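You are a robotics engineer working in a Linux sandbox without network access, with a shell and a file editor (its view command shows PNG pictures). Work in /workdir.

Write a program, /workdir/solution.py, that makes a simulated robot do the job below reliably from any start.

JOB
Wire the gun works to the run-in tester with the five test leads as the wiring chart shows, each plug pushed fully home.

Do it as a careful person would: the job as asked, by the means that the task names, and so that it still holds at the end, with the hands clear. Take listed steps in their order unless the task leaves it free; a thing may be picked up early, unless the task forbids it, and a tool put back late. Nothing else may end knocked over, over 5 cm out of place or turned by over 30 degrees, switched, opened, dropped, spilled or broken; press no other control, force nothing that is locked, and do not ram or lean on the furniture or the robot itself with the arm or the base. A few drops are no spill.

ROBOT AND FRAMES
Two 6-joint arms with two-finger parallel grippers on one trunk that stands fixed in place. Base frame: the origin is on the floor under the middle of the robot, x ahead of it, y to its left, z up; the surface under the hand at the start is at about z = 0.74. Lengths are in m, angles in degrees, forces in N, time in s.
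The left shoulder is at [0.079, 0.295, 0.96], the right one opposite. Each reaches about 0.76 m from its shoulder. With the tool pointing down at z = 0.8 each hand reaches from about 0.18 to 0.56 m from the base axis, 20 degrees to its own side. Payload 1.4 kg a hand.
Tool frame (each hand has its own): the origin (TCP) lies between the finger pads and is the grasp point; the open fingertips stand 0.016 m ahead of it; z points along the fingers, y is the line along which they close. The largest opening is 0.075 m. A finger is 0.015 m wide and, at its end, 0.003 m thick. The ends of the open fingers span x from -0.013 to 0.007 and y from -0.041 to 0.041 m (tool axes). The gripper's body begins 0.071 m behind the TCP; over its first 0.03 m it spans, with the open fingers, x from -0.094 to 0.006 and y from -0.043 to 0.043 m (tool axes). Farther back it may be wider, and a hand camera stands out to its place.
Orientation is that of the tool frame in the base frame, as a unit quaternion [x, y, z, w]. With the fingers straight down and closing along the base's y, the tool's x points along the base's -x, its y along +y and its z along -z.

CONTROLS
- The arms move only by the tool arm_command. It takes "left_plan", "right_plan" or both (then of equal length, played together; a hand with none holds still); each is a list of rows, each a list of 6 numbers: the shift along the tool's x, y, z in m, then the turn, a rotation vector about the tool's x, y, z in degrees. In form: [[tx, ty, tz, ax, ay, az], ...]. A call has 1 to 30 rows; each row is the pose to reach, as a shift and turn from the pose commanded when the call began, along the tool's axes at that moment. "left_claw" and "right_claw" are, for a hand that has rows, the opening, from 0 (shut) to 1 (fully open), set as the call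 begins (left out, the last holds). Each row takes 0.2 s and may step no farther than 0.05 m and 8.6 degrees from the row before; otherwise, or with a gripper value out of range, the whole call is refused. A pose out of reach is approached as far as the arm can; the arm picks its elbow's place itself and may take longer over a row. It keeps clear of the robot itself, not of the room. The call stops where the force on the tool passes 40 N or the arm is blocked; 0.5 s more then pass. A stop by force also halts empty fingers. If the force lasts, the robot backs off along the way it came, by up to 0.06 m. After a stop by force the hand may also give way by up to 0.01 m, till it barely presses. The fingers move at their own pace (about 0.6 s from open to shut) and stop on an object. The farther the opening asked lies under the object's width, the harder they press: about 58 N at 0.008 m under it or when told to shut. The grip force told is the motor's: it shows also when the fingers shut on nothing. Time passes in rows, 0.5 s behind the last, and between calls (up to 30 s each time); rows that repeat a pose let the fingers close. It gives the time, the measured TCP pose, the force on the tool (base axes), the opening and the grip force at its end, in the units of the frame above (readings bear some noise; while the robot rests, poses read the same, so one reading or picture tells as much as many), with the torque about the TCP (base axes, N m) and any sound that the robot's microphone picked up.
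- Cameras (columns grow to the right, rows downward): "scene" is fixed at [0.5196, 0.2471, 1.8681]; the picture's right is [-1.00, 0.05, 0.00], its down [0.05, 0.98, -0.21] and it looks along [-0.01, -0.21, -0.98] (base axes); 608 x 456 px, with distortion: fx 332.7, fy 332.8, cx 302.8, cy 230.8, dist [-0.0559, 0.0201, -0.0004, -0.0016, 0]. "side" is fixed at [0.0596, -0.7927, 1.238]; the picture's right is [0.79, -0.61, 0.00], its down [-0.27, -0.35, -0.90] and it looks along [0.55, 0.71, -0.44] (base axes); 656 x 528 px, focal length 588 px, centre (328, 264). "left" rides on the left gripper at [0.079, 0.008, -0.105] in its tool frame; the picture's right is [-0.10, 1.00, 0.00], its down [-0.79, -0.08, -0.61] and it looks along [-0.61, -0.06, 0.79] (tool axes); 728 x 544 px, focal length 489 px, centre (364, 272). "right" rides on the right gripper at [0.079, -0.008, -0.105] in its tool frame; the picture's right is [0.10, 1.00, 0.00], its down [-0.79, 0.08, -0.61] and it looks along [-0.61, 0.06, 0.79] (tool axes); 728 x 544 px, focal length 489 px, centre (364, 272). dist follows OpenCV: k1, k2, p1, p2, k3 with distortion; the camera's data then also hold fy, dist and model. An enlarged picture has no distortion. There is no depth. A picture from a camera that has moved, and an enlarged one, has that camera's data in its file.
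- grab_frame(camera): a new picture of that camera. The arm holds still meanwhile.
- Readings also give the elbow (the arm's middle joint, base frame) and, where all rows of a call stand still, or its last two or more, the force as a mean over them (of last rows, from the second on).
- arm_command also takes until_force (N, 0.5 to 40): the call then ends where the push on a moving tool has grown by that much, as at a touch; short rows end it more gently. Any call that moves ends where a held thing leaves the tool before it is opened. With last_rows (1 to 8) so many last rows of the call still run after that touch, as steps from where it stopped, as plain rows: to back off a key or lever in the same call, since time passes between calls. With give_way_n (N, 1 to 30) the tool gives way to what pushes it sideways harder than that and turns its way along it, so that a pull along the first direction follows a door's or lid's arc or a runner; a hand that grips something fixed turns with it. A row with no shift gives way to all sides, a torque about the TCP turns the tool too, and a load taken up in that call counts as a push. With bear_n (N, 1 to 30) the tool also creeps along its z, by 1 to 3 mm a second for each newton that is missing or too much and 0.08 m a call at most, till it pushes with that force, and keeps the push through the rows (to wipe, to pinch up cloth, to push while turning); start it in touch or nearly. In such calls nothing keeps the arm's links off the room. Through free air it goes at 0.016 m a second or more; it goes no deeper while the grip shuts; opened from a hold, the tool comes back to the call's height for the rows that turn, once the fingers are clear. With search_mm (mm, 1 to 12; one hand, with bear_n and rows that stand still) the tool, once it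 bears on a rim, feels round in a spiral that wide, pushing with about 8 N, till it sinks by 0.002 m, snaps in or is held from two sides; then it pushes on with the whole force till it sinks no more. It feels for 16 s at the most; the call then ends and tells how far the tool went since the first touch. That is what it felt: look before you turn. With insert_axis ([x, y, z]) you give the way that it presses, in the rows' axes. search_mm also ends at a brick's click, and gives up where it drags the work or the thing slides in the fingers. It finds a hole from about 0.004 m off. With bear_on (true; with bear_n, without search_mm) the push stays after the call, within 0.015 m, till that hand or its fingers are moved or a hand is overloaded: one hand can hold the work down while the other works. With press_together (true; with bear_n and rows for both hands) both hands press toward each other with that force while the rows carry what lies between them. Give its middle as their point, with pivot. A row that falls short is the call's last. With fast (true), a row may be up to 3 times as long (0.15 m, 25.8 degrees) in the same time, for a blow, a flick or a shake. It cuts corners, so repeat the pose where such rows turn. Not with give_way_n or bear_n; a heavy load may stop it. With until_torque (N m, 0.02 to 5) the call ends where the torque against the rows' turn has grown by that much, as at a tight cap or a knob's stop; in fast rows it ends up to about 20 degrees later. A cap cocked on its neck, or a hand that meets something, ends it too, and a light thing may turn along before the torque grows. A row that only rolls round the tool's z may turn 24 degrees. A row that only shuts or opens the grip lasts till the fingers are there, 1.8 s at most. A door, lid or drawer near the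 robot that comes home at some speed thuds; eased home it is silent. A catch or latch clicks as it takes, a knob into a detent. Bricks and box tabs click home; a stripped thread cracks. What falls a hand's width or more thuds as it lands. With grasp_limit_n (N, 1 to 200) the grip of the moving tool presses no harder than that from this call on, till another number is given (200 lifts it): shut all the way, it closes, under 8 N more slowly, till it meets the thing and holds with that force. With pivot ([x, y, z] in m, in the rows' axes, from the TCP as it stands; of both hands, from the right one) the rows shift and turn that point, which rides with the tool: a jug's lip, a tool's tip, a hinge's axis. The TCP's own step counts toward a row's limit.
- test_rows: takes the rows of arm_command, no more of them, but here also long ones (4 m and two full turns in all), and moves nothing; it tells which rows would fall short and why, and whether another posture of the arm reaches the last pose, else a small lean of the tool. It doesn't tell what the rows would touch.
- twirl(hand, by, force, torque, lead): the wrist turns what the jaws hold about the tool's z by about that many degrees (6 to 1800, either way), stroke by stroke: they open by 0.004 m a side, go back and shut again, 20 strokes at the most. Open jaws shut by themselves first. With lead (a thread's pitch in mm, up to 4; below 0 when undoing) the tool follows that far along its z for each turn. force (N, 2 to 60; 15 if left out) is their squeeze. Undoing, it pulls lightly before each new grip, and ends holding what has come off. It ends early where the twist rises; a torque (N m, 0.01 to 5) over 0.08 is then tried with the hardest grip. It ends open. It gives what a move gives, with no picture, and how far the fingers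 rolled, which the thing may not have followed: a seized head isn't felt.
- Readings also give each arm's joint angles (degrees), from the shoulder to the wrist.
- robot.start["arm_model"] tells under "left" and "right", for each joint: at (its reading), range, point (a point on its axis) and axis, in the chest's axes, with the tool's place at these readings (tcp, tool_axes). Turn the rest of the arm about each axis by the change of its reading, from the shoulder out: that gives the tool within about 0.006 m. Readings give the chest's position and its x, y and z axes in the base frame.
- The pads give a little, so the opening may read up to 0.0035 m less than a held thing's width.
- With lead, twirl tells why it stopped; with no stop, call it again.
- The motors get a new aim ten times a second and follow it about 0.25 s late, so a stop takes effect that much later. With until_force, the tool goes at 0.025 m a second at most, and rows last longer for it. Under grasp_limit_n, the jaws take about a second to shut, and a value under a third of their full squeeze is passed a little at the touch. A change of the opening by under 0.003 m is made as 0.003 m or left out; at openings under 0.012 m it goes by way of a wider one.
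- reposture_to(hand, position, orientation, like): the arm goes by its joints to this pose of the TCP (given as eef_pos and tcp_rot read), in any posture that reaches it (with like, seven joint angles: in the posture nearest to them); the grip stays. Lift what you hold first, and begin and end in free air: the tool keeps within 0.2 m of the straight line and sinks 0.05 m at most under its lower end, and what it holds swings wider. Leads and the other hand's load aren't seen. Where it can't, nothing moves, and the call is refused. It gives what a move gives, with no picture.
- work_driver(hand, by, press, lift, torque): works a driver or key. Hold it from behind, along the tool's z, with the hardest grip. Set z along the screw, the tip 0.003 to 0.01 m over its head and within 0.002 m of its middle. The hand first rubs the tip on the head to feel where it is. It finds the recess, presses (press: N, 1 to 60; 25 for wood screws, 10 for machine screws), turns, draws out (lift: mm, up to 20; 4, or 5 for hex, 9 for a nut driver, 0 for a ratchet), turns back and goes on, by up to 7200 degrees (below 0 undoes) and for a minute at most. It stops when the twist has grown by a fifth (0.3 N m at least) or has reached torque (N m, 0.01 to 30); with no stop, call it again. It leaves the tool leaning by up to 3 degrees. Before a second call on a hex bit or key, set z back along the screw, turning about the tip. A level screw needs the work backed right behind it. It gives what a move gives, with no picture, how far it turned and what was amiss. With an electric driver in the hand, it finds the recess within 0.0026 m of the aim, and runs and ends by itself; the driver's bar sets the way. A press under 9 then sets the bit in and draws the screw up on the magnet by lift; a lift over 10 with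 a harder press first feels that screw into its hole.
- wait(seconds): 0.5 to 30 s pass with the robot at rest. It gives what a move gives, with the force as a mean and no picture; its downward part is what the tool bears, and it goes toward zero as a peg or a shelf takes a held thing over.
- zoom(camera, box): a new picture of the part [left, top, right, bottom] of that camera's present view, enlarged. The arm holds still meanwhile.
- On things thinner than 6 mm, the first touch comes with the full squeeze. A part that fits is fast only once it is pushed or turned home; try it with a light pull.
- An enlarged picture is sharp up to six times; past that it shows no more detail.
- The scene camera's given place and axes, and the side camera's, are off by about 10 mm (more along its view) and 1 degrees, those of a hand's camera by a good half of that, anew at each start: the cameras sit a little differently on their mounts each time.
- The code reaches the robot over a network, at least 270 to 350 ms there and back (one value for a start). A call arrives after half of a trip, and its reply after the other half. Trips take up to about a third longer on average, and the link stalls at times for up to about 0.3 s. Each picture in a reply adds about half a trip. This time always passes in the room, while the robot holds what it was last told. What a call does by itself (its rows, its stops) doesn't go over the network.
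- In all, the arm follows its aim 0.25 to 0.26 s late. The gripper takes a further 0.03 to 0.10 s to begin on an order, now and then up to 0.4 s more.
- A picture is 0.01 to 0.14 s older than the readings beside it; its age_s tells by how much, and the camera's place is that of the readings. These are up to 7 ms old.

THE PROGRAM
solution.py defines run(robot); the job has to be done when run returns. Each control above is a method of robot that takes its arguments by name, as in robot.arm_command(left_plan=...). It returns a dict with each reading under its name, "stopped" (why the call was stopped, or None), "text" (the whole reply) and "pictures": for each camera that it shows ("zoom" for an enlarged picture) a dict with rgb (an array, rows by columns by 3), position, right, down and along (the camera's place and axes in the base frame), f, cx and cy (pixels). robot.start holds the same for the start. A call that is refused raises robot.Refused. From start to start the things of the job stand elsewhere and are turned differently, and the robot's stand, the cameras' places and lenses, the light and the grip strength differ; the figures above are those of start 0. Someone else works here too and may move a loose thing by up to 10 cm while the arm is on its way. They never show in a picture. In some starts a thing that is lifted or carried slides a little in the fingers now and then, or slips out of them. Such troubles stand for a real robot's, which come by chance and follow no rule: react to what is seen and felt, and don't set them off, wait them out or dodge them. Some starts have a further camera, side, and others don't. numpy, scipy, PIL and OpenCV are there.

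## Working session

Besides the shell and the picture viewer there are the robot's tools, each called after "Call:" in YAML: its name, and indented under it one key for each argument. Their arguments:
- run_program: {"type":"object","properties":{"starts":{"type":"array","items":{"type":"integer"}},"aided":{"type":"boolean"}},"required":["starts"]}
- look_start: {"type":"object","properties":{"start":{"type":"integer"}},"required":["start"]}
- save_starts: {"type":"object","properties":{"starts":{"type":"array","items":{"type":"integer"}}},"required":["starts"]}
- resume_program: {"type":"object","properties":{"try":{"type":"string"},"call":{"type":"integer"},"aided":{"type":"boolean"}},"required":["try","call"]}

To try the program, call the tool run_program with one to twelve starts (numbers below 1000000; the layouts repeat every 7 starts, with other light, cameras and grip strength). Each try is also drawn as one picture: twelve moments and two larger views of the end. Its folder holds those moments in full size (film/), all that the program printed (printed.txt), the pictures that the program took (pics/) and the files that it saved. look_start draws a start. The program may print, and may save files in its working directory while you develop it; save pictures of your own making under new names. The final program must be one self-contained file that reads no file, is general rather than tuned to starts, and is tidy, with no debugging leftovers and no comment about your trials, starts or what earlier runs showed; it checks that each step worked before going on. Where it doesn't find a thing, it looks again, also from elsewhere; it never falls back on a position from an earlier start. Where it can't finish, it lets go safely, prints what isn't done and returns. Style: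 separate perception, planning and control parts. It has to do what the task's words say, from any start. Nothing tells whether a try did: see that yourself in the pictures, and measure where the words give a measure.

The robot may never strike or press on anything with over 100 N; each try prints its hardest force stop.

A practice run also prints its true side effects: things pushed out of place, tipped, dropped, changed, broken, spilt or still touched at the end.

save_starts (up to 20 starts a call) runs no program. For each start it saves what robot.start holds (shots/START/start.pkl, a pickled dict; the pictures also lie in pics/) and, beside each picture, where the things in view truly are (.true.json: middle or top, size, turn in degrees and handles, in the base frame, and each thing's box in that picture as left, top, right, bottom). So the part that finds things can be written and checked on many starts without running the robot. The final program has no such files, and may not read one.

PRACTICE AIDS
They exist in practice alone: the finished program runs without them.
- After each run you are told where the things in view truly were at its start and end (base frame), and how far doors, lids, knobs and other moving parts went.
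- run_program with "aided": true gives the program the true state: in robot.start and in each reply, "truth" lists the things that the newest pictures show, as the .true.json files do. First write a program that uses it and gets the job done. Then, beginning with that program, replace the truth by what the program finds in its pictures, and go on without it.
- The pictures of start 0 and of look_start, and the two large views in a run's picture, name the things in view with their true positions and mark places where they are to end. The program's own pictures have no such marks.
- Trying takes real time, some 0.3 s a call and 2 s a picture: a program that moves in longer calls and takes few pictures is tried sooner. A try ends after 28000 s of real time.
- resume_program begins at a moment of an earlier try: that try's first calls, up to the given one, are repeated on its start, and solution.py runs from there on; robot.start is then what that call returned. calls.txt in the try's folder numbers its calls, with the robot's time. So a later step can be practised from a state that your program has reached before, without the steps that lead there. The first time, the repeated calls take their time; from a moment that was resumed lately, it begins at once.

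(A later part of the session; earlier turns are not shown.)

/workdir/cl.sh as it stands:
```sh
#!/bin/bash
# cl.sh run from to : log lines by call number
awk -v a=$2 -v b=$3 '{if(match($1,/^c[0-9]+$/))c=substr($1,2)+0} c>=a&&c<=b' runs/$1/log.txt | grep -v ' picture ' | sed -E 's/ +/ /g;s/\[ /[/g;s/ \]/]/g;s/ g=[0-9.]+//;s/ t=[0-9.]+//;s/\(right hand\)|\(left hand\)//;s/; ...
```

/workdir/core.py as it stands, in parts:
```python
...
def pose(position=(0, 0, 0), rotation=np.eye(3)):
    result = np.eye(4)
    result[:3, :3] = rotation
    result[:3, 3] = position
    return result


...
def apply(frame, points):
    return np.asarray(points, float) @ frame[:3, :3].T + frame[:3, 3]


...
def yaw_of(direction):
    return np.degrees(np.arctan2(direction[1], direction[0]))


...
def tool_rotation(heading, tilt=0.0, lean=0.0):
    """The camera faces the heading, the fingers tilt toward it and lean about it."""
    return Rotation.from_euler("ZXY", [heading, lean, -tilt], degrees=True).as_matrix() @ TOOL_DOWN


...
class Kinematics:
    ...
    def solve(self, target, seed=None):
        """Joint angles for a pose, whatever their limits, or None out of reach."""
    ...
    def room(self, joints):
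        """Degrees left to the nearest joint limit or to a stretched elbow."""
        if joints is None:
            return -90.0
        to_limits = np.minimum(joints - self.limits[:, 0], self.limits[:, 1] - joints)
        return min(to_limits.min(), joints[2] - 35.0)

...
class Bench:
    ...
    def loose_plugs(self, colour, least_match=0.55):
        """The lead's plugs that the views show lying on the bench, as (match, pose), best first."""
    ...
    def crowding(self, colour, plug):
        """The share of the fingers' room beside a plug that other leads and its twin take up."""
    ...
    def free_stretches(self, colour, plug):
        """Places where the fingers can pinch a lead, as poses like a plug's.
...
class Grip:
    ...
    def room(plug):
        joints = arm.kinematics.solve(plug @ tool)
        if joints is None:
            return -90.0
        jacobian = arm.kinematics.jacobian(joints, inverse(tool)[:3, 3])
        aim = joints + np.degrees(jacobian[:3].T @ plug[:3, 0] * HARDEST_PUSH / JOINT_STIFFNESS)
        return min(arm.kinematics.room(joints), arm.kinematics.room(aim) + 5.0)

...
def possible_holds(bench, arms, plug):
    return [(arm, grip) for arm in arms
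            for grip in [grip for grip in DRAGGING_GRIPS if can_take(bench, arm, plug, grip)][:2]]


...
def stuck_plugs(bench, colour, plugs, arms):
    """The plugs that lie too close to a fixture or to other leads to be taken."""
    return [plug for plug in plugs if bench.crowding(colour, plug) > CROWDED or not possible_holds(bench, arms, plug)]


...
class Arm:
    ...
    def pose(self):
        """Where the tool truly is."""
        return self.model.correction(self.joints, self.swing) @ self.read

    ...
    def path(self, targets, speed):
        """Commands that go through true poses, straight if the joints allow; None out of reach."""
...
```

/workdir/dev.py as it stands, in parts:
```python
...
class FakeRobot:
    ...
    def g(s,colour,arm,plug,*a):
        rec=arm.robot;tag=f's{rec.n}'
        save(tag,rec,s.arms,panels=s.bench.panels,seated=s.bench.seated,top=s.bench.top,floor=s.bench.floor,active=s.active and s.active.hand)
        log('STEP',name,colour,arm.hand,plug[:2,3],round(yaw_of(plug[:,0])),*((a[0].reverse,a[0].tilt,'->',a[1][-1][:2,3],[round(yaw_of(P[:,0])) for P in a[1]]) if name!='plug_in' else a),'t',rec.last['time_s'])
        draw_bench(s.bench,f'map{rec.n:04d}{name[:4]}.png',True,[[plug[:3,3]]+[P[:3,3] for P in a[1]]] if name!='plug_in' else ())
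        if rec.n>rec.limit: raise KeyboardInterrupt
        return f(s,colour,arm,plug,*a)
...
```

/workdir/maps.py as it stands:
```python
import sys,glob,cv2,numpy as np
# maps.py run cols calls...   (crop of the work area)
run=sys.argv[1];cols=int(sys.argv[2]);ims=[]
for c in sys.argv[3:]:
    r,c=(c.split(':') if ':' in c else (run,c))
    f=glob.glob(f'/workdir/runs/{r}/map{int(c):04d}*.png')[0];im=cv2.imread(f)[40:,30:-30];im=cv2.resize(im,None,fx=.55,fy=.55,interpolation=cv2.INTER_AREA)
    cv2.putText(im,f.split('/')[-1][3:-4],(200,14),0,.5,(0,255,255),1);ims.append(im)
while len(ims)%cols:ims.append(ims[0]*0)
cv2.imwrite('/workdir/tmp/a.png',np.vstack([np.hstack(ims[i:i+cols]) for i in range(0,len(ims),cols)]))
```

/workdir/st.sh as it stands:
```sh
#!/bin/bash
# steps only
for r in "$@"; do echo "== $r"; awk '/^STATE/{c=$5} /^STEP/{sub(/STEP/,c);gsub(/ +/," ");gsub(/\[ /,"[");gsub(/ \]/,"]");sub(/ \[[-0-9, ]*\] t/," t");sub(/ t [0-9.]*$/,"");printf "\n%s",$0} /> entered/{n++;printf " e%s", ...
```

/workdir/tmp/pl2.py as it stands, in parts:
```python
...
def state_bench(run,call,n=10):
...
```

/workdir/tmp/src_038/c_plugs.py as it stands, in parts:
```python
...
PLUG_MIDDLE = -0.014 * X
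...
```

View /workdir/tmp/a.png

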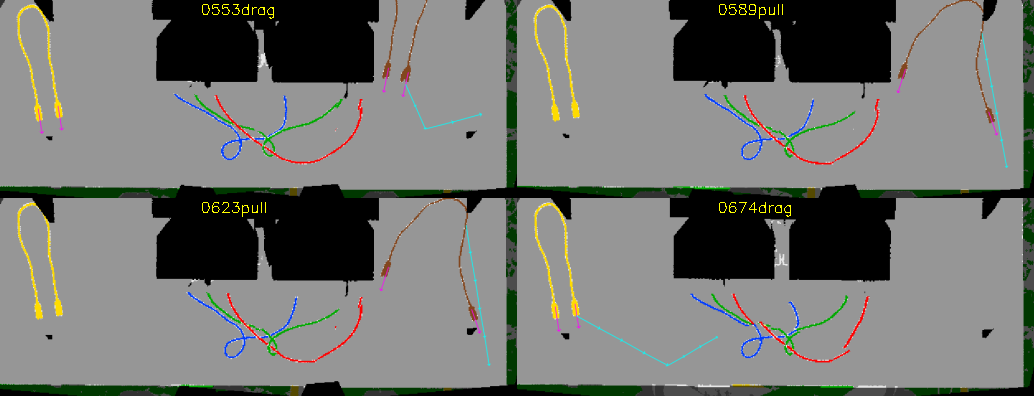

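```bash
cd /workdir; export OMP_NUM_THREADS=1; grep -n "def lead_stretch" -A22 src/c_plugs.py; cat > tmp/t1.py <<'E'
import sys;sys.path.insert(0,'/workdir/tmp')
from pl2 import *
for call in (553,589):
    arms,b=state_bench('038_start118',call);c='brown'
    plugs=[p for _,p in b.loose_plugs(c)]
    print([(p[:2,3].round(3),round(yaw_of(p[:,0])),round(b.crowding(c,p),3),[(a.hand,g.tilt,g.reverse) for a,g in possible_holds(b,arms,p)]) for p in plugs])
    st=stuck_plugs(b,c,plugs,arms)
    for s,l in b.free_stretches(c,st[0]): print('  ',apply(s,PLUG_MIDDLE)[:2].round(3),round(yaw_of(s[:,0])),round(l,2),[(a.hand,g.tilt,g.reverse) for a,g in possible_holds(b,arms,s)])
E
python3 tmp/t1.py; W=170 ./cl.sh 038_start118 589 640
```

```text
163:def lead_stretch(points, near, height):
164-    """Where points of a lead form a single strand near a place, a pose that grips take it by."""
165-    nearest = points[np.argmin(np.linalg.norm(points - near, axis=1))]
166-    strand = points[np.linalg.norm(points - nearest, axis=1) < 0.018]
167-    if len(strand) < 12 or np.linalg.norm(nearest - near) > 0.02:
168-        return None
169-    spreads, axes = np.linalg.eigh(np.cov(strand.T))
170-    if spreads[0] > 0.0022 ** 2 or spreads[1] < 0.008 ** 2:
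171-        return None
172-    return pose([*strand.mean(0), height + PLUG_RADIUS - 0.002], yawed(yaw_of(axes[:, 1]))) @ pose(-PLUG_MIDDLE)
[(array([ 0.463, -0.356]), 168, np.float64(0.0), [('right', 3, True), ('right', 12, True)]), (array([ 0.473, -0.31 ]), 168, np.float64(0.0), [])]
   [ 0.523 -0.318] 169 0.06 []
   [ 0.538 -0.321] 171 0.07 []
   [ 0.554 -0.323] 172 0.08 []
   [ 0.57  -0.325] 174 0.1 []
   [ 0.586 -0.327] 169 0.12 []
   [ 0.601 -0.331] 166 0.14 []
   [ 0.616 -0.334] 169 0.15 []
   [ 0.632 -0.336] 174 0.16 []
   [ 0.648 -0.337] -177 0.18 []
   [ 0.664 -0.336] -178 0.2 []
   [ 0.68  -0.337] 167 0.22 []
   [ 0.694 -0.342] 158 0.23 []
   [ 0.709 -0.348] 154 0.24 []
   [ 0.732 -0.397] 59 0.24 []
   [ 0.728 -0.403] -136 0.26 []
   [ 0.722 -0.356] 146 0.26 []
   [ 0.716 -0.41 ] -163 0.26 []
   [ 0.731 -0.366] 122 0.28 []
   [ 0.7   -0.413] -179 0.28 []
   [ 0.68  -0.411] 173 0.3 []
   [ 0.661 -0.407] 164 0.32 [('right', 33, True)]
   [ 0.645 -0.402] 160 0.34 [('right', 33, True)]
   [ 0.631 -0.397] 156 0.35 [('right', 33, True)]
[(array([ 0.471, -0.306]), 162, np.float64(0.0), []), (array([ 0.368, -0.526]), -162, np.float64(0.0), [('right', 3, True), ('right', 12, True)])]
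   [ 0.522 -0.32 ] 160 0.06 []
   [ 0.537 -0.326] 158 0.07 []
   [ 0.552 -0.332] 156 0.09 []
   [ 0.567 -0.339] 152 0.11 []
   [ 0.579 -0.347] 141 0.12 []
   [ 0.591 -0.358] 135 0.14 []
   [ 0.603 -0.37 ] 136 0.15 []
   [ 0.615 -0.382] 138 0.17 []
   [ 0.627 -0.392] 140 0.18 []
   [ 0.639 -0.402] 134 0.2 []
   [ 0.649 -0.416] 118 0.22 []
   [ 0.654 -0.49 ] 51 0.24 []
   [ 0.655 -0.431] 111 0.24 []
   [ 0.661 -0.446] 109 0.25 []
   [ 0.664 -0.463] 93 0.26 []
   [ 0.662 -0.478] 70 0.28 []
   [ 0.6   -0.503] 172 0.29 [('right', 33, True)]
   [ 0.582 -0.501] 169 0.31 [('right', 22, True), ('right', 33, True)]
   [ 0.566 -0.497] 169 0.32 [('right', 22, True), ('right', 33, True)]
   [ 0.545 -0.493] 169 0.34 [('right', 22, True), ('right', 33, True)]
STATE s589 at call 589
STEP pull brown right [.585 -.501] 172 True 33 -> [0.26 -0.56] [180, -176, -173, -172, -146] t 1083.0
 c590 l n=11 [.264 .457 .951] [0.3 -0.7 0.4] e=[-5.4 -2.5 1.1 0.4 0.7 0.4] F=[-1.2 -1.5 -1.3] gap=.074 
 c591 r n=13 [.594 -.504 .813] [-7.8 33.1 -0.1] e=[-0.1 -2.6 5.8 -0.3 -0.1 0.] F=[0.5 -0.1 1.1] gap=.049 
 c593 r n=3 [.596 -.506 .777] [-7.8 33. -0.1] e=[0.4 -2.6 4.7 -0.3 -0. 0.] F=[1.2 -0.2 0.4] gap=.021 
 c594 r n=3 [.597 -.505 .758] [-7.9 33.1 0.1] e=[0.4 -3.4 3.6 -0.2 -0.1 -0.] F=[3.2 -1.4 -0.8] gap=.021 
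 c595 r n=3 [.598 -.504 .753] [-7.9 33.3 0.1] e=[1.3 -3.6 6.3 -0.2 -0.5 -0.] F=[-0.9 0.4 1.8] gap=.021 
 c596 r n=2 [.597 -.504 .752] [-7.7 33.3 0.1] e=[0.9 -3.6 5.5 -0.2 -0.5 0.1] F=[-0.2 0.1 0.7] gap=0.0 
 c597 r n=3 [.593 -.503 .767] [-8. 32. 0.4] e=[-3.1 0. -10.2 0.3 1.3 -0.2] F=[0.6 0.4 -1.6] gap=0.0 
 c598 r n=18 [.274 -.555 .781] [34.3 34.1 -0.9] e=[5.3 -2.8 3.5 -0.3 -1.4 0.2] F=[-0.2 1.2 0.] gap=0.0 {'until_force': 14.0}
 c599 r n=3 [.276 -.556 .772] [34.3 34. -0.8] e=[2.7 -1.5 3.7 -0.3 -1.3 0.1] F=[-1.1 1.5 1.] gap=0.0 
 c600 r n=3 [.276 -.556 .755] [34.5 33.3 0.] e=[3.7 -1.6 5. -0. -1.5 0.3] F=[-0.9 1.3 0.3] gap=0.0 
 c601 r n=2 [.277 -.557 .755] [34.6 33. -0.2] e=[4.6 -2.4 4.9 -0.3 -1.4 0.3] F=[0. 0.3 0.1] gap=.028 
 c602 r n=4 [.279 -.556 .810] [34.8 33.9 -0.7] e=[2.3 0.5 0.7 -0. -1.1 0.3] F=[-0.5 1.8 -0.1] gap=.028 
 c603 r n=16 [.258 -.421 .942] [-0. -8.7 0.1] e=[-0.2 -2.3 2.7 -0.1 -1.4 0.2] F=[-1.1 -0.1 0.3] gap=.074 
 c605 r n=5 [.369 -0.479 .974] [0.2 1.3 -0.4] e=[-0.2 -0.4 4.9 -0.7 -1.4 0.1] F=[-2.8 1.6 -1.3] gap=0.0 
 c607 r n=5 [.446 -.401 0.967] [0.2 9.1 -0.1] e=[-2.8 -1.4 7.3 -0.3 -1.2 0.4] F=[-1.1 -0.2 -0.8] gap=.074 
 c609 r n=8 [.381 -.160 .970] [-0.4 0.1 0.2] e=[2. -0. 0.4 0.2 -0.2 -0.2] F=[-7. -2.7 -3.5] gap=0.0 
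 c611 r n=5 [.282 -.100 .937] [-0.5 -10.3 -0.3] e=[3.2 -0.3 -3. -0.3 0.2 -0.3] F=[1.4 1.1 1.1] gap=.074 
 c613 r n=11 [.267 -.459 .949] [-0. -0.3 0.1] e=[-2.1 -0.4 -0.9 -0.1 0.3 -0.1] F=[-0.9 2.1 -0.2] gap=.074 
 c614 l n=4 [.257 .418 .941] [0.4 -9.8 0.1] e=[-2.5 -1.5 2. 0.2 -0.3 0.2] F=[-0.2 0.4 0.8] gap=.074 
 c616 l n=5 [.367 .477 .970] [0.4 -0.4 0.5] e=[-3. -1.7 0.5 0.5 0.4 0.5] F=[-0.8 -1.5 -0.9] gap=0.0 
 c618 l n=5 [.442 0.401 .960] [0.2 7.4 0.1] e=[-7.2 0.3 0.9 0.1 0.6 0.1] F=[-1. -0.5 -0.9] gap=.074 
 c620 l n=8 [.386 0.159 .966] [0.2 0.2 -0.1] e=[6.1 -1.5 -3.1 -0.1 -0.3 0.] F=[-2.3 0.9 -0.8] gap=0.0 
 c622 l n=5 [.277 .099 .939] [0.1 -10.4 0.7] e=[-2.8 -0.7 -0.5 0.6 0.4 0.] F=[1.7 -0.8 0.] gap=.074 
STATE s623 at call 623
STEP pull brown right [.600 -.503] 171 True 33 -> [0.26 -0.56] [179, -177, -174, -172, -147] t 1153.0
 c624 l n=11 [.264 .457 .952] [0.3 -0.6 0.1] e=[-5.6 -2.5 2.7 0.1 0.5 0.4] F=[-0.9 -0.9 -0.8] gap=.074 
 c625 r n=14 [.611 -.506 .810] [-9.5 33.3 0.2] e=[1.4 -2. 3.2 -0.1 -0.4 0.] F=[0. 0.1 0.9] gap=.049 
 c627 r n=3 [.612 -.507 .776] [-9.4 33.2 0.3] e=[1.6 -2.9 3.9 0. -0.3 0.1] F=[-0.5 0.4 1.2] gap=.021 
 c628 r n=3 [.612 -.505 .760] [-9.8 33.2 -0.1] e=[2.4 -1.6 4.3 -0.1 -0.5 -0.2] F=[6.5 -3.6 -1.3] gap=.021 
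 c629 r n=3 [.609 -.504 0.748] [-9.6 32.6 0.2] e=[0.2 -0.6 1.3 0.2 -0.1 -0.4] F=[-2.4 1.2 1.2] gap=.021 
 c630 r n=2 [0.61 -.504 .748] [-9.7 32.6 0.1] e=[0.3 -0.3 1.4 0.1 -0.1 -0.4] F=[-1.3 0.9 0.8] gap=.001 
 c631 r n=3 [.607 -.502 .764] [-9.6 32. 0.4] e=[-1.2 0.8 -9. 0.1 0.5 0.1] F=[-1. 0.2 -0.8] gap=.001 
 c632 r n=18 [0.273 -.552 .783] [33.2 33.3 -0.4] e=[3.8 0.9 5.4 -0.3 -0.4 -0.3] F=[0.6 0.4 0.2] gap=.001 {'until_force': 14.0}
 c633 r n=3 [.274 -.551 .776] [33. 33.2 -0.5] e=[1.5 -0.4 7.4 -0.5 -0.4 -0.1] F=[-1. -1. 1.2] gap=.001 
 c634 r n=3 [.274 -.552 .754] [32.7 33.2 -0.1] e=[-0.1 1.1 0.8 0.1 -0.2 -0.4] F=[-0.7 0.9 2.3] gap=.001 
 c635 r n=2 [.275 -.554 .755] [32.8 33.1 -0.3] e=[1.3 -1.1 1.4 -0.1 -0.3 -0.4] F=[-0.1 0.5 1.5] gap=.027 
 c636 r n=4 [.275 -.551 0.807] [32.7 33.3 0.4] e=[0.6 2.5 -3.8 0.6 0.3 0.1] F=[-0.1 0.3 -1.1] gap=.027 
 c637 r n=15 [.259 -.419 .938] [-0.4 -9.7 0.5] e=[-0.3 -0.2 -1.8 0.4 -0.4 -0.2] F=[-2.7 1.1 -0.9] gap=.074 || heard: thud, thud
 c639 r n=5 [.371 -.478 .969] [-0. 0.5 0.2] e=[1.6 0.1 -0.2 0. -0.5 -0.1] F=[0.6 -0.1 -0.3] gap=0.0 
```

```bash
cd /workdir; export OMP_NUM_THREADS=1; python3 maps.py 038_start121 2 371 395 412 498 533; W=190 ./cl.sh 038_start121 498 560 | grep -v "^  File\|^    " ; grep -n "LEAD_LENGTH =\|TAIL_END =\|BODY_LENGTH =\|PLUG_RADIUS =\|PIN_LENGTH =" src/*.py
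```

```text
STATE s498 at call 498
STEP drag red right [.352 -.123] 115 True 3 -> [0.27 -0.52] [139, 166, -169, -150, -137, -112, -113] t 940.4
 c499 r n=15 [.359 -.133 .811] [-63.8 3. 0.1] e=[0.6 3.5 1.4 0.2 -0.1 0.7] F=[-0.5 -0.2 0.7] gap=.049 
 c501 r n=3 [.359 -.134 .781] [-63.9 2.9 -0.] e=[1.5 3.4 1.2 0.2 0. 0.7] F=[0. 0.3 -0.7] gap=.028 
 > zoom 0.92 [0.2 -0.3 1. -0.2 0.1 -0.2]
 c503 r n=3 [.359 -.135 .763] [-64.7 2.9 0.1] e=[1.1 4.3 1.4 0.3 -0. 0.8] F=[0. 0.5 1.4] gap=.028 
 c504 r n=3 [.359 -.136 .758] [-64.9 3. 0.2] e=[1.9 4.8 3.5 0.4 -0.2 0.8] F=[-0.6 0.6 2.3] gap=.027 
 c505 r n=3 [.360 -.136 .757] [-64.9 2.9 0.5] e=[3.6 5. 4. 0.6 -0.6 0.8] F=[0.3 0.6 3.1] gap=.027 
 c506 r n=2 [.362 -0.136 .756] [-64.9 3. 0.8] e=[5. 6. 3.5 0.7 -0.9 0.8] F=[-1.6 0.1 2.2] gap=.013 
 > grasp [0.1 3.8 -0.1 0.6 0.1 -0.]
 c507 r n=3 [.361 -.135 .776] [-64.4 2.8 0.3] e=[-1. 1.1 -5.1 0.1 0.6 0.5] F=[1. -0.5 -0.6] gap=.013 
 c508 r n=31 [.359 -.176 .787] [-15.6 7. 12.1] e=[83.4 345.4 7.9 21.5 0.5 -81.8] F=[-1.8 1.7 -0.7] gap=.013 {'until_force': 14.0} || stopped in row 10 : the force on the tool changed by as m
PRINT Trying again, as the red lead would not follow.
 c509 r n=5 [.361 -0.178 .772] [-16.8 3.1 -0.1] e=[0.5 -2.1 0.2 0. -0.1 -0.2] F=[-0.8 0. -1.] gap=0.013 
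 c510 r n=3 [.360 -.175 .759] [-16.9 2.8 -0.4] e=[-0.4 -3.6 2.2 -0.3 0.3 -0.7] F=[-0.3 1. 2.9] gap=0.013 
 c511 r n=2 [.362 -.172 .759] [-16.7 3. 0.6] e=[1.5 0.1 2.5 0.7 -0.2 -0.4] F=[1.2 1. 0.] gap=.027 
 c512 r n=4 [.355 -.178 .808] [-17. 1.6 -1.8] e=[-7.1 -5.7 -6.9 -1.8 2.1 -0.3] F=[-0.3 -0.9 -1.3] gap=.028 
 c513 r n=12 [.261 -.419 .943] [-0.1 -9.2 -0.6] e=[2.3 0.3 3.6 -0.5 -1. -0.3] F=[-0.9 0.7 -0.4] gap=.074 
 c515 r n=5 [.370 -.481 .977] [0.2 1. -1.1] e=[1.1 -2. 7.9 -1. -1.2 0.] F=[-2.2 0.9 -1.8] gap=0.0 
 c517 r n=5 [.446 -.402 .961] [-0.2 7.5 -0.1] e=[-3.2 -1.2 1.8 0.1 0.4 -0.1] F=[-2.5 0.6 -1.1] gap=.074 
 c519 r n=8 [.379 -0.161 .972] [-0.3 -0.2 0.4] e=[-1. 0.2 2.9 0.6 0.1 -0.2] F=[-8.5 -2.9 -3.3] gap=0.0 
 c521 r n=5 [.279 -.102 0.942] [-0.3 -10.7 -0.4] e=[-0.8 -1.6 1.9 -0.2 0.7 -0.2] F=[1.8 1.4 -0.1] gap=.074 
 c523 r n=11 [.267 -.458 .948] [0.2 -0.9 0.3] e=[-1.9 1.7 -1.3 0.4 0.7 0.] F=[-0.9 1.3 0.6] gap=.074 
 c524 l n=4 [.261 .419 0.942] [0. -9.5 0.2] e=[1.9 -0.4 1.9 0.2 -0.5 -0.1] F=[-0.9 0.1 0.8] gap=.074 
 c526 l n=5 [.371 .479 .970] [0.2 0.1 0.4] e=[1.4 -0.2 0.6 0.4 -0.1 0.3] F=[1.2 0. 0.2] gap=0.0 
 c528 l n=5 [.448 .401 .959] [0.2 7.8 0.2] e=[-1.6 0.7 -0.4 0.2 0.2 0.1] F=[1.9 0.6 1.2] gap=.074 
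 c530 l n=8 [0.381 .159 .972] [0.2 0.4 -0.2] e=[1. -1. 2.1 -0.2 -0.4 0.1] F=[0.2 1.3 -0.4] gap=0.0 
 c532 l n=5 [.281 .100 .939] [0. -10.6 0.3] e=[0.9 0.2 -0.4 0.3 0.6 -0.1] F=[4.8 -1.7 2.5] gap=.074 
STATE s533 at call 533
STEP pull red right [.585 -.412] 62 False 33 -> [0.56 -0.32] [75, 60] t 1000.1
 c534 l n=11 [0.269 .457 .950] [0.2 -0.4 0.2] e=[-1.2 -2.1 0.6 0.2 0.4 0.3] F=[-0.9 -0.5 -1.4] gap=.074 
 c535 r n=21 [.571 -.436 .810] [61.4 33.1 0.1] e=[-0.7 0.8 1.8 0.3 -0.1 -0.] F=[-3.9 0.9 0.6] gap=.049 
 c537 r n=3 [.573 -.438 .776] [61.4 33.3 0.4] e=[-1.6 1.2 2.4 0.6 0.1 -0.] F=[-3.8 2.4 0.8] gap=.021 
 c538 r n=3 [.575 -.438 .757] [61.5 33. 0.3] e=[-2. 2.1 -1. 0.7 0.3 -0.1] F=[5.9 -2.5 0.5] gap=.021 
 c539 r n=3 [.575 -.438 .755] [61.5 32.9 0.2] e=[-2.9 1.1 2.2 0.8 0.5 -0.3] F=[-12.1 4.6 1.1] gap=.021 
 c540 r n=2 [.573 -.437 .755] [61.2 33.1 0.4] e=[-4.4 3.2 2.4 1. 0.6 -0.4] F=[0.6 -0.8 2.4] gap=.001 
 c541 r n=3 [.570 -.436 .772] [61.1 33. 1.1] e=[-2.8 2.3 -7.4 0.4 0.5 -0.] F=[1.7 -1.3 -1.] gap=.001 
 c542 r n=8 [.566 -.397 .781] [74.1 32.8 -0.1] e=[20.7 -54. 1.5 -1.5 0.2 14.3] F=[-4.3 0.5 0.2] gap=.001 {'until_force': 14.0} || stopped in row 4 : the force on the tool changed by as much 
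PRINT Trying again, as the red lead would not follow.
 c543 r n=3 [.564 -.397 .770] [74. 32.8 0.5] e=[-1.2 0.2 0.5 0. 0.4 -0.] F=[-11.7 5.2 0.] gap=.001 
 c544 r n=3 [.567 -.397 .756] [74.3 32.9 -0.] e=[-1. 0.6 1.9 -0. 0.4 0.2] F=[-2.1 1.1 1.8] gap=.001 
 c545 r n=2 [.572 -.398 .756] [74.3 32.8 -1.3] e=[4.1 -0.1 1.9 -0.4 -0.8 0.2] F=[3.4 -0.1 0.6] gap=.028 
 c546 r n=4 [.569 -.398 .806] [74.2 33. -0.5] e=[-1.8 1.6 -4.7 0.5 0.7 0.] F=[-9.1 3.8 -0.4] gap=.028 
PRINT Beginning anew, as the right hand cannot reach its goal.
 c547 r n=2 [.569 -.398 .805] [74.2 32.8 -0.3] e=[-2.1 1.6 -5.7 0.3 0.8 0.1] F=[3.6 -0.2 -0.3] gap=.028 
Traceback (most recent call last):
 File "/workdir/core.py", line 2171, in wire
 self.connect_all()
 ~~~~~~~~~~~~~~~~^^
 File "/workdir/core.py", line 2156, in connect_all
 self.connect(colour)
 ~~~~~~~~~~~~^^^^^^^^
 File "/workdir/core.py", line 2135, in connect
 self.disentangle(colour)
 ~~~~~~~~~~~~~~~~^^^^^^^^
 File "/workdir/core.py", line 2111, in disentangle
 list(self.look_round())
 ~~~~^^^^^^^^^^^^^^^^^^^
 File "/workdir/core.py", line 1967, in look_round
 scan(self.use(arm), self.bench, poses)
 ~~~~^^^^^^^^^^^^^^^^^^^^^^^^^^^^^^^^^^
 File "/workdir/core.py", line 1630, in scan
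 arm.travel(target, opening=opening)
 ~~~~~~~~~~^^^^^^^^^^^^^^^^^^^^^^^^^
 File "/workdir/core.py", line 1442, in travel
 self.move(*(start + end if self.path(start + end, 0.22) else start + [easy] + end), opening=opening)
 ~~~~~~~~~^^^^^^^^^^^^^^^^^^^^^^^^^^^^^^^^^^^^^^^^^^^^^^^^^^^^^^^^^^^^^^^^^^^^^^^^^^^^^^^^^^^^^^^^^^^
 File "/workdir/core.py", line 1413, in move
 raise Setback(f"the {self.hand} hand cannot reach its goal")
core.Setback: the right hand cannot reach its goal

During handling of the above exception, another exception occurred:

Traceback (most recent call last):
 File "/workdir/dev.py", line 95, in main
 rec.limit=limit;job=Job(arms,b);job.active=arms.get(m.get('active'));undone=job.wire()
 ~~~~~~~~^^
 File "/workdir/core.py", line 2176, in wire
 self.active.withdraw()
 ~~~~~~~~~~~~~~~~~~~~^^
 File "/workdir/core.py", line 1498, in withdraw
 self.move(self.raised(self.pose))
 ~~~~~~~~~^^^^^^^^^^^^^^^^^^^^^^^^
 File "/workdir/core.py", line 1413, in move
 raise Setback(f"the {self.hand} hand cannot reach its goal")
core.Setback: the right hand cannot reach its goal

src/c_plugs.py:14:LEAD_LENGTH = 0.53
src/c_plugs.py:15:PLUG_RADIUS = 0.007
src/c_plugs.py:16:PIN_LENGTH = 0.014
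src/c_plugs.py:17:BODY_LENGTH = 0.0332
src/c_plugs.py:18:TAIL_END = 0.047
```

View /workdir/tmp/a.png

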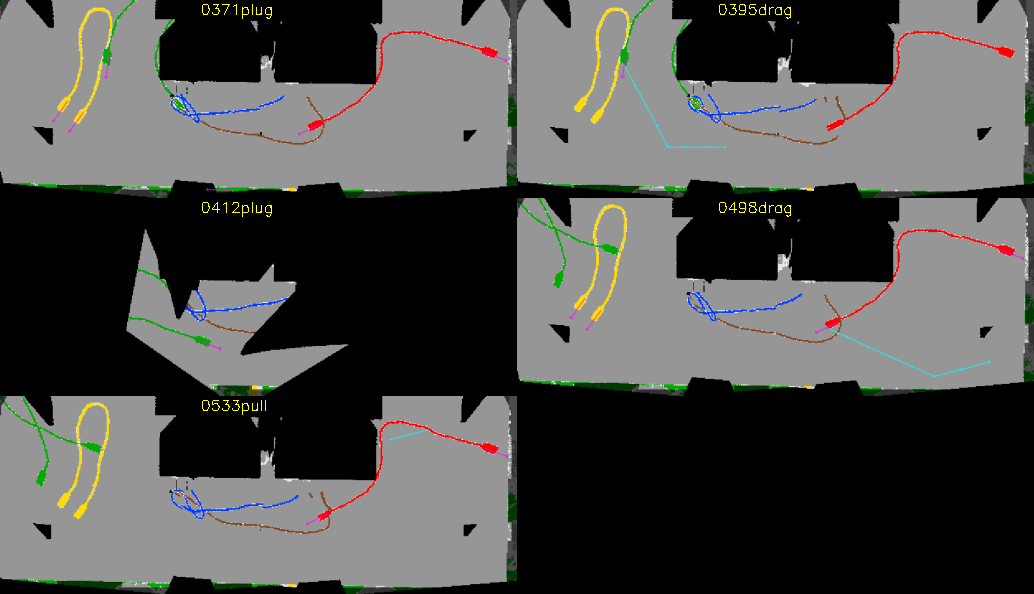

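```bash
cd /workdir; export OMP_NUM_THREADS=1; cat > tmp/t2.py <<'E'
import sys;sys.path.insert(0,'/workdir/tmp')
from pl2 import *
arms,b=state_bench('038_start121',533);arm=arms[1];K=arm.kinematics
print(arm.hand,K.limits.T)
P=pose([.569,-.398,.805],tool_rotation(74.2,32.8))
for z in (.755,.805,.86):
  for t in (13,23,33,43,53):
    j=K.solve(pose([.569,-.398,z],tool_rotation(74.2,t)));print(z,t,None if j is None else j.round(0),round(K.room(j),1))
E
python3 tmp/t2.py; W=200 ./cl.sh 038_start121 371 376; W=200 ./cl.sh 038_start114 879 884;  W=200 ./cl.sh 038_start114 1185 1190; sed -n 1,130p src/c_plugs.py
```

```text
right [[-148.  -88.    2.  -88.    2. -118.]
 [ 173.  118.  175.   88.  178.  118.]]
0.755 13 [-10.  71.  43.  64.  77. -84.] 8.5
0.755 23 [-14.  70.  45.  64.  67. -88.] 9.9
0.755 33 [-17.  72.  44.  65.  57. -91.] 8.8
0.755 43 [-20.  75.  40.  69.  47. -96.] 4.6
0.755 53 [ -23.   82.   29.   78.   38. -101.] -6.3
0.805 13 [-10.  68.  37.  73.  77. -84.] 2.1
0.805 23 [-14.  67.  39.  73.  67. -88.] 4.1
0.805 33 [-17.  69.  38.  74.  57. -91.] 3.4
0.805 43 [-20.  72.  35.  77.  47. -96.] -0.4
0.805 53 [ -23.   80.   23.   87.   38. -101.] -12.1
0.86 13 None -90.0
0.86 23 None -90.0
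0.86 33 None -90.0
0.86 43 None -90.0
0.86 53 None -90.0
STATE s371 at call 371
STEP plug_in green right [.205 .096] 88 tester t 672.3
 c372 r n=22 [.208 .067 0.862] [87.6 32.9 -0.3] e=[2.3 -1.2 51.4 0. -0.2 -0.6] F=[-0.2 -0.1 1.6] gap=.049 || None || REACH: row 19 (row 19: the arm would meet the robot's body; short by 0.013 m and 0.
PRINT Trying again, as the right hand was stopped on its way.
 c373 r n=2 [.207 0.068 .861] [87.7 32.9 -0.3] e=[-0.7 0.4 -0.1 -0. -0. 0.1] F=[-0.7 0.4 1.1] gap=.028 
 c374 r n=4 [.186 .066 .896] [88.3 32.6 -0.1] e=[-2.5 -0.5 -5.5 -0.2 0.3 0.8] F=[0.3 -0.2 -0.1] gap=.028 
 c375 r n=19 [.264 -.418 .938] [1.1 -10. -0.] e=[4.5 2. -2. 0. -0.2 1.] F=[-0.7 0.6 -0.1] gap=.074 
STATE s879 at call 879
STEP plug_in green right [.202 -0.049] 84 gun works t 1564.2
 c880 r n=14 [.205 -.078 .852] [84. 32.8 -1.1] e=[5.4 -1.6 43. -0.2 -1.1 0.1] F=[-0.2 -0.9 1.6] gap=.049 || None || REACH: row 11 (row 11: the arm would meet the robot's body; short by 0.003 m and 0.0
PRINT Trying again, as the right hand was stopped on its way.
 c881 r n=2 [.205 -0.078 .852] [84.2 32.8 -1.2] e=[-0.6 0.2 -0.5 0. -0.1 0.2] F=[0.3 0. -0.2] gap=.028 
 c882 r n=4 [.185 -.078 .888] [84.7 32.5 -1.2] e=[-0.7 0.1 -3.8 -0.3 0.1 0.6] F=[1.4 -2. 0.9] gap=.028 
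 c883 r n=19 [.261 -.418 .938] [0.9 -10. 0.2] e=[1.7 1.1 -2. 0.3 -0.2 0.8] F=[-0.9 0.8 0.] gap=.074 
STATE s1185 at call 1185
STEP plug_in green left [.200 -0.175] -91 gun works t 2103.8
 c1186 r n=11 [.273 -.461 0.953] [0.3 -0.1 -1.] e=[3.6 -1.2 3.2 -0.9 -0.1 0.2] F=[-0.7 0.2 -0.4] gap=.074 
 c1187 l n=21 [.204 -.147 .846] [-90. 33.4 1.] e=[2.8 -0.1 36.3 -0.4 -1. 0.8] F=[1.6 -5.4 -0.2] gap=.049 || None || REACH: row 19 (row 19: the arm would meet the robot's body; short by 0.023 m and 0.0
PRINT Trying again, as the left hand was stopped on its way.
 c1188 l n=2 [.204 -.146 .844] [-90. 33.3 0.9] e=[-0.7 0.9 -2. 0.1 0.1 -0.] F=[1. 0.5 0.3] gap=.027 
 c1189 l n=3 [.183 -.144 .877] [-90.7 32.9 0.4] e=[-1.1 2.2 -6.4 0.4 0.5 -0.9] F=[1.8 -4.7 -1.2] gap=.027 
 c1190 l n=19 [.262 .416 .940] [-0.7 -9.6 0.3] e=[2. -2.9 0.2 0.3 -0.4 -0.6] F=[3.2 0.9 1.1] gap=.074 

# =============================================================================
# Perception: leads and plugs
# A plug's frame: origin in the middle of the body's front face, x along the pin.
# =============================================================================

LEAD_COLOURS = {            # hue, hue tolerance, least saturation
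    "brown": (20.0, 8.0, 0.28),
    "blue": (-136.0, 9.0, 0.40),
    "green": (132.0, 16.0, 0.26),
    "red": (1.5, 8.0, 0.38),
    "yellow": (44.0, 11.0, 0.38),
}
LEAD_LENGTH = 0.53
PLUG_RADIUS = 0.007
PIN_LENGTH = 0.014
BODY_LENGTH = 0.0332
TAIL_END = 0.047
PLUG_MIDDLE = -0.014 * X
OUTLINE_POINTS = 90


def tube(sections, squareness):
    """Vertices of a body along x, from (x, half width) sections."""
    angles = (np.arange(24) + 0.5) * np.pi / 12
    ring = np.c_[0 * angles, np.cos(angles), np.sin(angles)]
    ring /= ((np.abs(ring) ** squareness).sum(1) ** (1 / squareness))[:, None]
    return np.concatenate([x * X + half_width * ring for x, half_width in sections])


PLUG_BODY = tube([(0.0, 0.00613), (-0.0012, 0.00715), (-0.0289, 0.00715), (-BODY_LENGTH, 0.0049)], 3.7)
PLUG_TAIL = tube([(-BODY_LENGTH, 0.0027), (-TAIL_END, 0.0017)], 2.0)


def lead_mask(view, colour):
    """Where the picture has a lead's colour."""
    centre, tolerance, least = LEAD_COLOURS[colour]
    hue, saturation, value = view.hsv.transpose(2, 0, 1)
    return (np.abs(wrap(hue - centre)) < tolerance) & (saturation > least) & (value > 0.11)


def plug_outline(view, plug):
    """Points of the body on its outline in the picture, with the outward normals there."""
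    pixels = view.project(PLUG_BODY, plug)
    corners = cv2.convexHull(pixels.astype(np.float32), returnPoints=False).ravel()
    following = np.roll(corners, -1)
    sides = pixels[following] - pixels[corners]
    ends = np.cumsum(np.linalg.norm(sides, axis=1))
    places = (np.arange(OUTLINE_POINTS) + 0.5) * ends[-1] / OUTLINE_POINTS
    side = np.searchsorted(ends, places)
    left = ((ends[side] - places) / np.linalg.norm(sides[side], axis=1))[:, None]
    points = PLUG_BODY[corners[side]] * left + PLUG_BODY[following[side]] * (1 - left)
    return points, unit(sides[side][:, ::-1] * [1, -1])


def plug_evidence(view, colour):
    """1 where the picture has the lead's colour, 0 where it may be covered, -1 elsewhere."""
    others = np.any([lead_mask(view, other) for other in LEAD_COLOURS if other != colour], axis=0)
    return np.float32(np.where(others | (view.hidden > 0), 0, np.where(lead_mask(view, colour), 1, -1)))


def plug_match(view, evidence, plug):
    """How well a plug at this pose explains the evidence, 1 at best."""
    body, tail = view.project(PLUG_BODY, plug), view.project(PLUG_TAIL, plug)
    margin = 0.0035 * view.scale(plug[:3, 3])
    both = np.r_[body, tail]
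    low = np.maximum(np.floor(both.min(0) - margin), 0).astype(int)
    high = np.maximum(np.ceil(both.max(0) + margin), 0).astype(int)
    patch = evidence[low[1]:high[1], low[0]:high[0]]
    if not patch.size:
        return 0.0
    inside = np.zeros(patch.shape, np.uint8)
    paint_hull(inside, body - low)
    paint_hull(inside, tail - low)
    around = (cv2.distanceTransform(1 - inside, cv2.DIST_L2, 3) < margin) & (inside == 0)
    area = sum(cv2.contourArea(cv2.convexHull(np.float32(part))) for part in (body, tail))
    return (patch[inside > 0].sum() - 0.8 * (patch[around] > 0).sum()) / area


def plug_edges(view, colour, plug, reach):
    """Outline points paired with the edges of the lead's colour found within a reach of them."""
    points, normals = plug_outline(view, plug)
    scale = view.scale(plug[:3, 3])
    steps = np.linspace(-reach, reach, 41) * scale
    pixels = view.project(points, plug)
    profiles = sample(view.tones, pixels[:, None] + steps[:, None] * normals[:, None])
    slopes = np.linalg.norm(np.nan_to_num(np.gradient(profiles, axis=1)), axis=2)
    rise = strongest_rise(np.cumsum(slopes, axis=1) - slopes / 2, steps)
    found = pixels + np.nan_to_num(rise)[:, None] * normals
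    sides = found[:, None] + max(0.0005 * scale, 1.8) * np.array([[-1], [1]]) * normals[:, None]
    inside, outside = np.nan_to_num(sample(view.tones, sides)).transpose(1, 0, 2)
    hue, saturation, _ = cv2.cvtColor(inside[None] ** 2 / 255, cv2.COLOR_RGB2HSV)[0].T
    good = np.isfinite(rise) & (np.linalg.norm(inside - outside, axis=1) > 1.0)
    good &= (np.abs(wrap(hue - LEAD_COLOURS[colour][0])) < LEAD_COLOURS[colour][1] + 6) & (saturation > 0.15)
    good &= sample(np.float32(view.hidden), sides).max(1) < 0.5
    return points[good], found[good], normals[good], max(0.00015 * scale, 0.5)


def fit_plug(views, colour, guess, doubt, reaches=(0.003, 0.0018, 0.001)):
    """The pose that lays the plug's outline on the views, and the share of it that agrees."""
    change = np.zeros(6)
    for reach in reaches:
        plug = guess @ small_pose(change)
        edges = [plug_edges(view, colour, plug, reach) for view in views]

        def misses(values):
            moved = guess @ small_pose(values)
            return np.concatenate([((view.project(points, moved) - found) * normals).sum(1) / error
                                   for view, (points, found, normals, error) in zip(views, edges)])

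        if sum(len(points) for points, *_ in edges) < 8:
            return guess, 0.0
        change = robust_fit(misses, change, np.array(doubt), 1.5)
    return guess @ small_pose(change), (np.abs(misses(change)) < 2.0).sum() / (OUTLINE_POINTS * len(views))


def plug_gap(view, colour, socket):
    """How far a plug stands out from a socket; None where the view shows no plug there."""
    evidence, fits = plug_evidence(view, colour), []
    for roll in range(-45, 45, 15):
        plugs = [rolled(socket @ pose(-gap * X), roll) for gap in np.arange(0, 0.012, 0.002)]
        rough = max(plugs, key=lambda plug: plug_match(view, evidence, plug))
        fits.append(fit_plug([view], colour, rough, (0.003, 0.0003, 0.0003, 0.2, 0.02, 0.02)))
    plug, share = max(fits, key=lambda fit: fit[1])
    note("gap", 0, round(share, 2), round(plug_match(view, evidence, plug), 2), pose_error(inverse(socket) @ plug, np.eye(4)))
    return -(inverse(socket) @ plug)[0, 3] if share > 0.3 and plug_match(view, evidence, plug) > 0.2 else None


def find_plugs(view, colour, places, pitches=(0,)):
    """The plugs of one lead that lie on a level grid of places in this view, as (match, pose)."""
```

```bash
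cd /workdir; ./st.sh 038_start113 038_start116 038_start120 038_start114 | cut -c1-210 | grep -v "P15! g-\?[0-9.]*$" | grep -v "^[0-9]* drag [^<]*$"; grep -n "passed 40\|stopped in row" runs/038_start116/log.txt | cut -c1-260
```

```text
== 038_start113

80 drag blue L [.41 .23] -178 r22 -> [.27 .52] < blue lead would not follow.> <Beginning anew, as the L stopped.>
119 drag blue L [.28 .35] 146 r3 -> [.39 0.1] < L hand is held back.>
149 drag blue L [.39 .11] -115 f3 -> [.39 -.04] < L hand is held back.>
169 drag blue L [.39 .11] -116 f3 -> [.39 -.04] < L hand is held back.>
200 pull blue L [.36 .35] 52 f3 -> [0.3 .44]
270 pull blue L [.34 .14] -152 r3 -> [.26 -.02]
874 IN yellow L [.47 .41] 51 gun P8 e12. P15! g0.9 g0.1 g0. g0.5 g-0.3 g0. g-0.7 g0. g0.2 g0.2 g0.
END []
== 038_start116

668 IN yellow L [.51 .41] 58 gun P8 e10.9 P15! g1.3 g0.2 g0.1 g0.4 g-0.5 g0.1 g-0.7 g-0. g0.3 g0.2 g0.1
END []
== 038_start120

165 pull blue L [.40 .24] 107 f3 -> [0.3 0.4] < blue lead gone.>
191 pull blue L [.38 .31] 119 r12 -> [.36 .38]
242 pull blue L [.36 .33] 105 r3 -> [.34 0.4]
275 pull blue L [.41 .28] -166 r12 -> [.34 .36]
571 pull yellow L [.39 .47] -161 r12 -> [0.5 .54] < yellow lead gone.>
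704 drag green L [.37 .45] 173 r3 -> [.53 .32] < L hand is held back.>
724 drag green L [.38 .44] 174 r3 -> [.53 .32] < L hand is held back.>
754 pull green L [.44 .45] 177 r12 -> [.56 0.4] < green lead gone.>
780 pull green L [.47 .45] -176 r3 -> [.56 .34] < green lead would not follow.>
803 drag green L [.41 .36] -173 r3 -> [.51 .56] < green plug is not properly between the fingers.>
822 drag green L [.41 .35] -172 r3 -> [.51 .56] < green plug is not properly between the fingers.>
843 drag green L [.46 .37] 38 f3 -> [.49 .52] < green plug has moved out of reach.>
857 drag green L [.44 .37] -162 r3 -> [.49 .56] < green lead would not follow.>
883 drag green L [.33 .48] -177 r3 -> [.43 .28] < L hand is held back.> <LATER the green lead would not go into the tester.> g0.3 g0.2 g0.4 g0.3 g-1. g0.1 g0.2 g0.1
939 pull green L [.44 .43] 136 r12 -> [.54 .36] < green lead gone.>
965 pull green L [.45 .42] 126 f3 -> [.54 .34]
1068 IN green L [.39 .45] 91 gun P8 e10.3 P15! g0.1 g0.2 g0.5 g0.3 g-0.2 g0.2 g-1. g0. g0.2 g0.1 g0.1
END []
== 038_start114

369 drag red R [.35 -.12] 115 r3 -> [.27 -.52] < red lead would not follow.>
406 pull red R [.57 -.41] 64 r-8 -> [.54 -0.3]
443 pull red R [.38 -.19] 124 f3 -> [.32 -.32]
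526 pull red R [.22 -.27] -142 r-8 -> [.34 -.24]
691 pull yellow L [.32 .46] 75 f3 -> [.32 .36]
879 IN green R [.20 -.04] 84 gun < R stopped.> <LATER the green lead hangs over the bench's edge.> P0 P0 P0! < green lead would not follow.> g0.4 g0. g0.1 g-0. g-0.4 g-0.1 g0.4 g0.2
1073 pull green L [.22 .23] -140 r-8 -> [0.5 .26]
1107 pull green L [.47 .29] 62 f3 -> [0.3 .34]
1143 pull green L [.31 .27] 70 r3 -> [.28 .18]
1185 IN green L [.20 -.17] -91 gun < L stopped.> <LATER the green lead hangs over the bench's edge.> P0 P0 P0! < green lead would not follow.> g0.1 g0. g0.3 g0.2 g-0.6 g-0. g0.3 g0.2
1285 pull green L [.40 .26] -139 r3 -> [.26 .46]
1372 IN green L [.50 .49] 59 gun P8 e8.3 P15! g0.3 g0.1 g-0. g0.2 g-0.6 g0.2 g-0.6 g-0.2 g0.2 g0.3 g0.2
END []
376:  c293 t=531.6 r n=2 [ 0.2368 -0.3699  0.7565] [56.2  2.6  0.6] e=[-5.3  0.8  5.7 -0.3  1.5 -0.1] F=[-1.3  1.8  1.4] gap=0.0133 g=51.9  || stopped in row 1 (right hand): the force on the tool passed its limit at 40 N (the readings are from after the stop);
```

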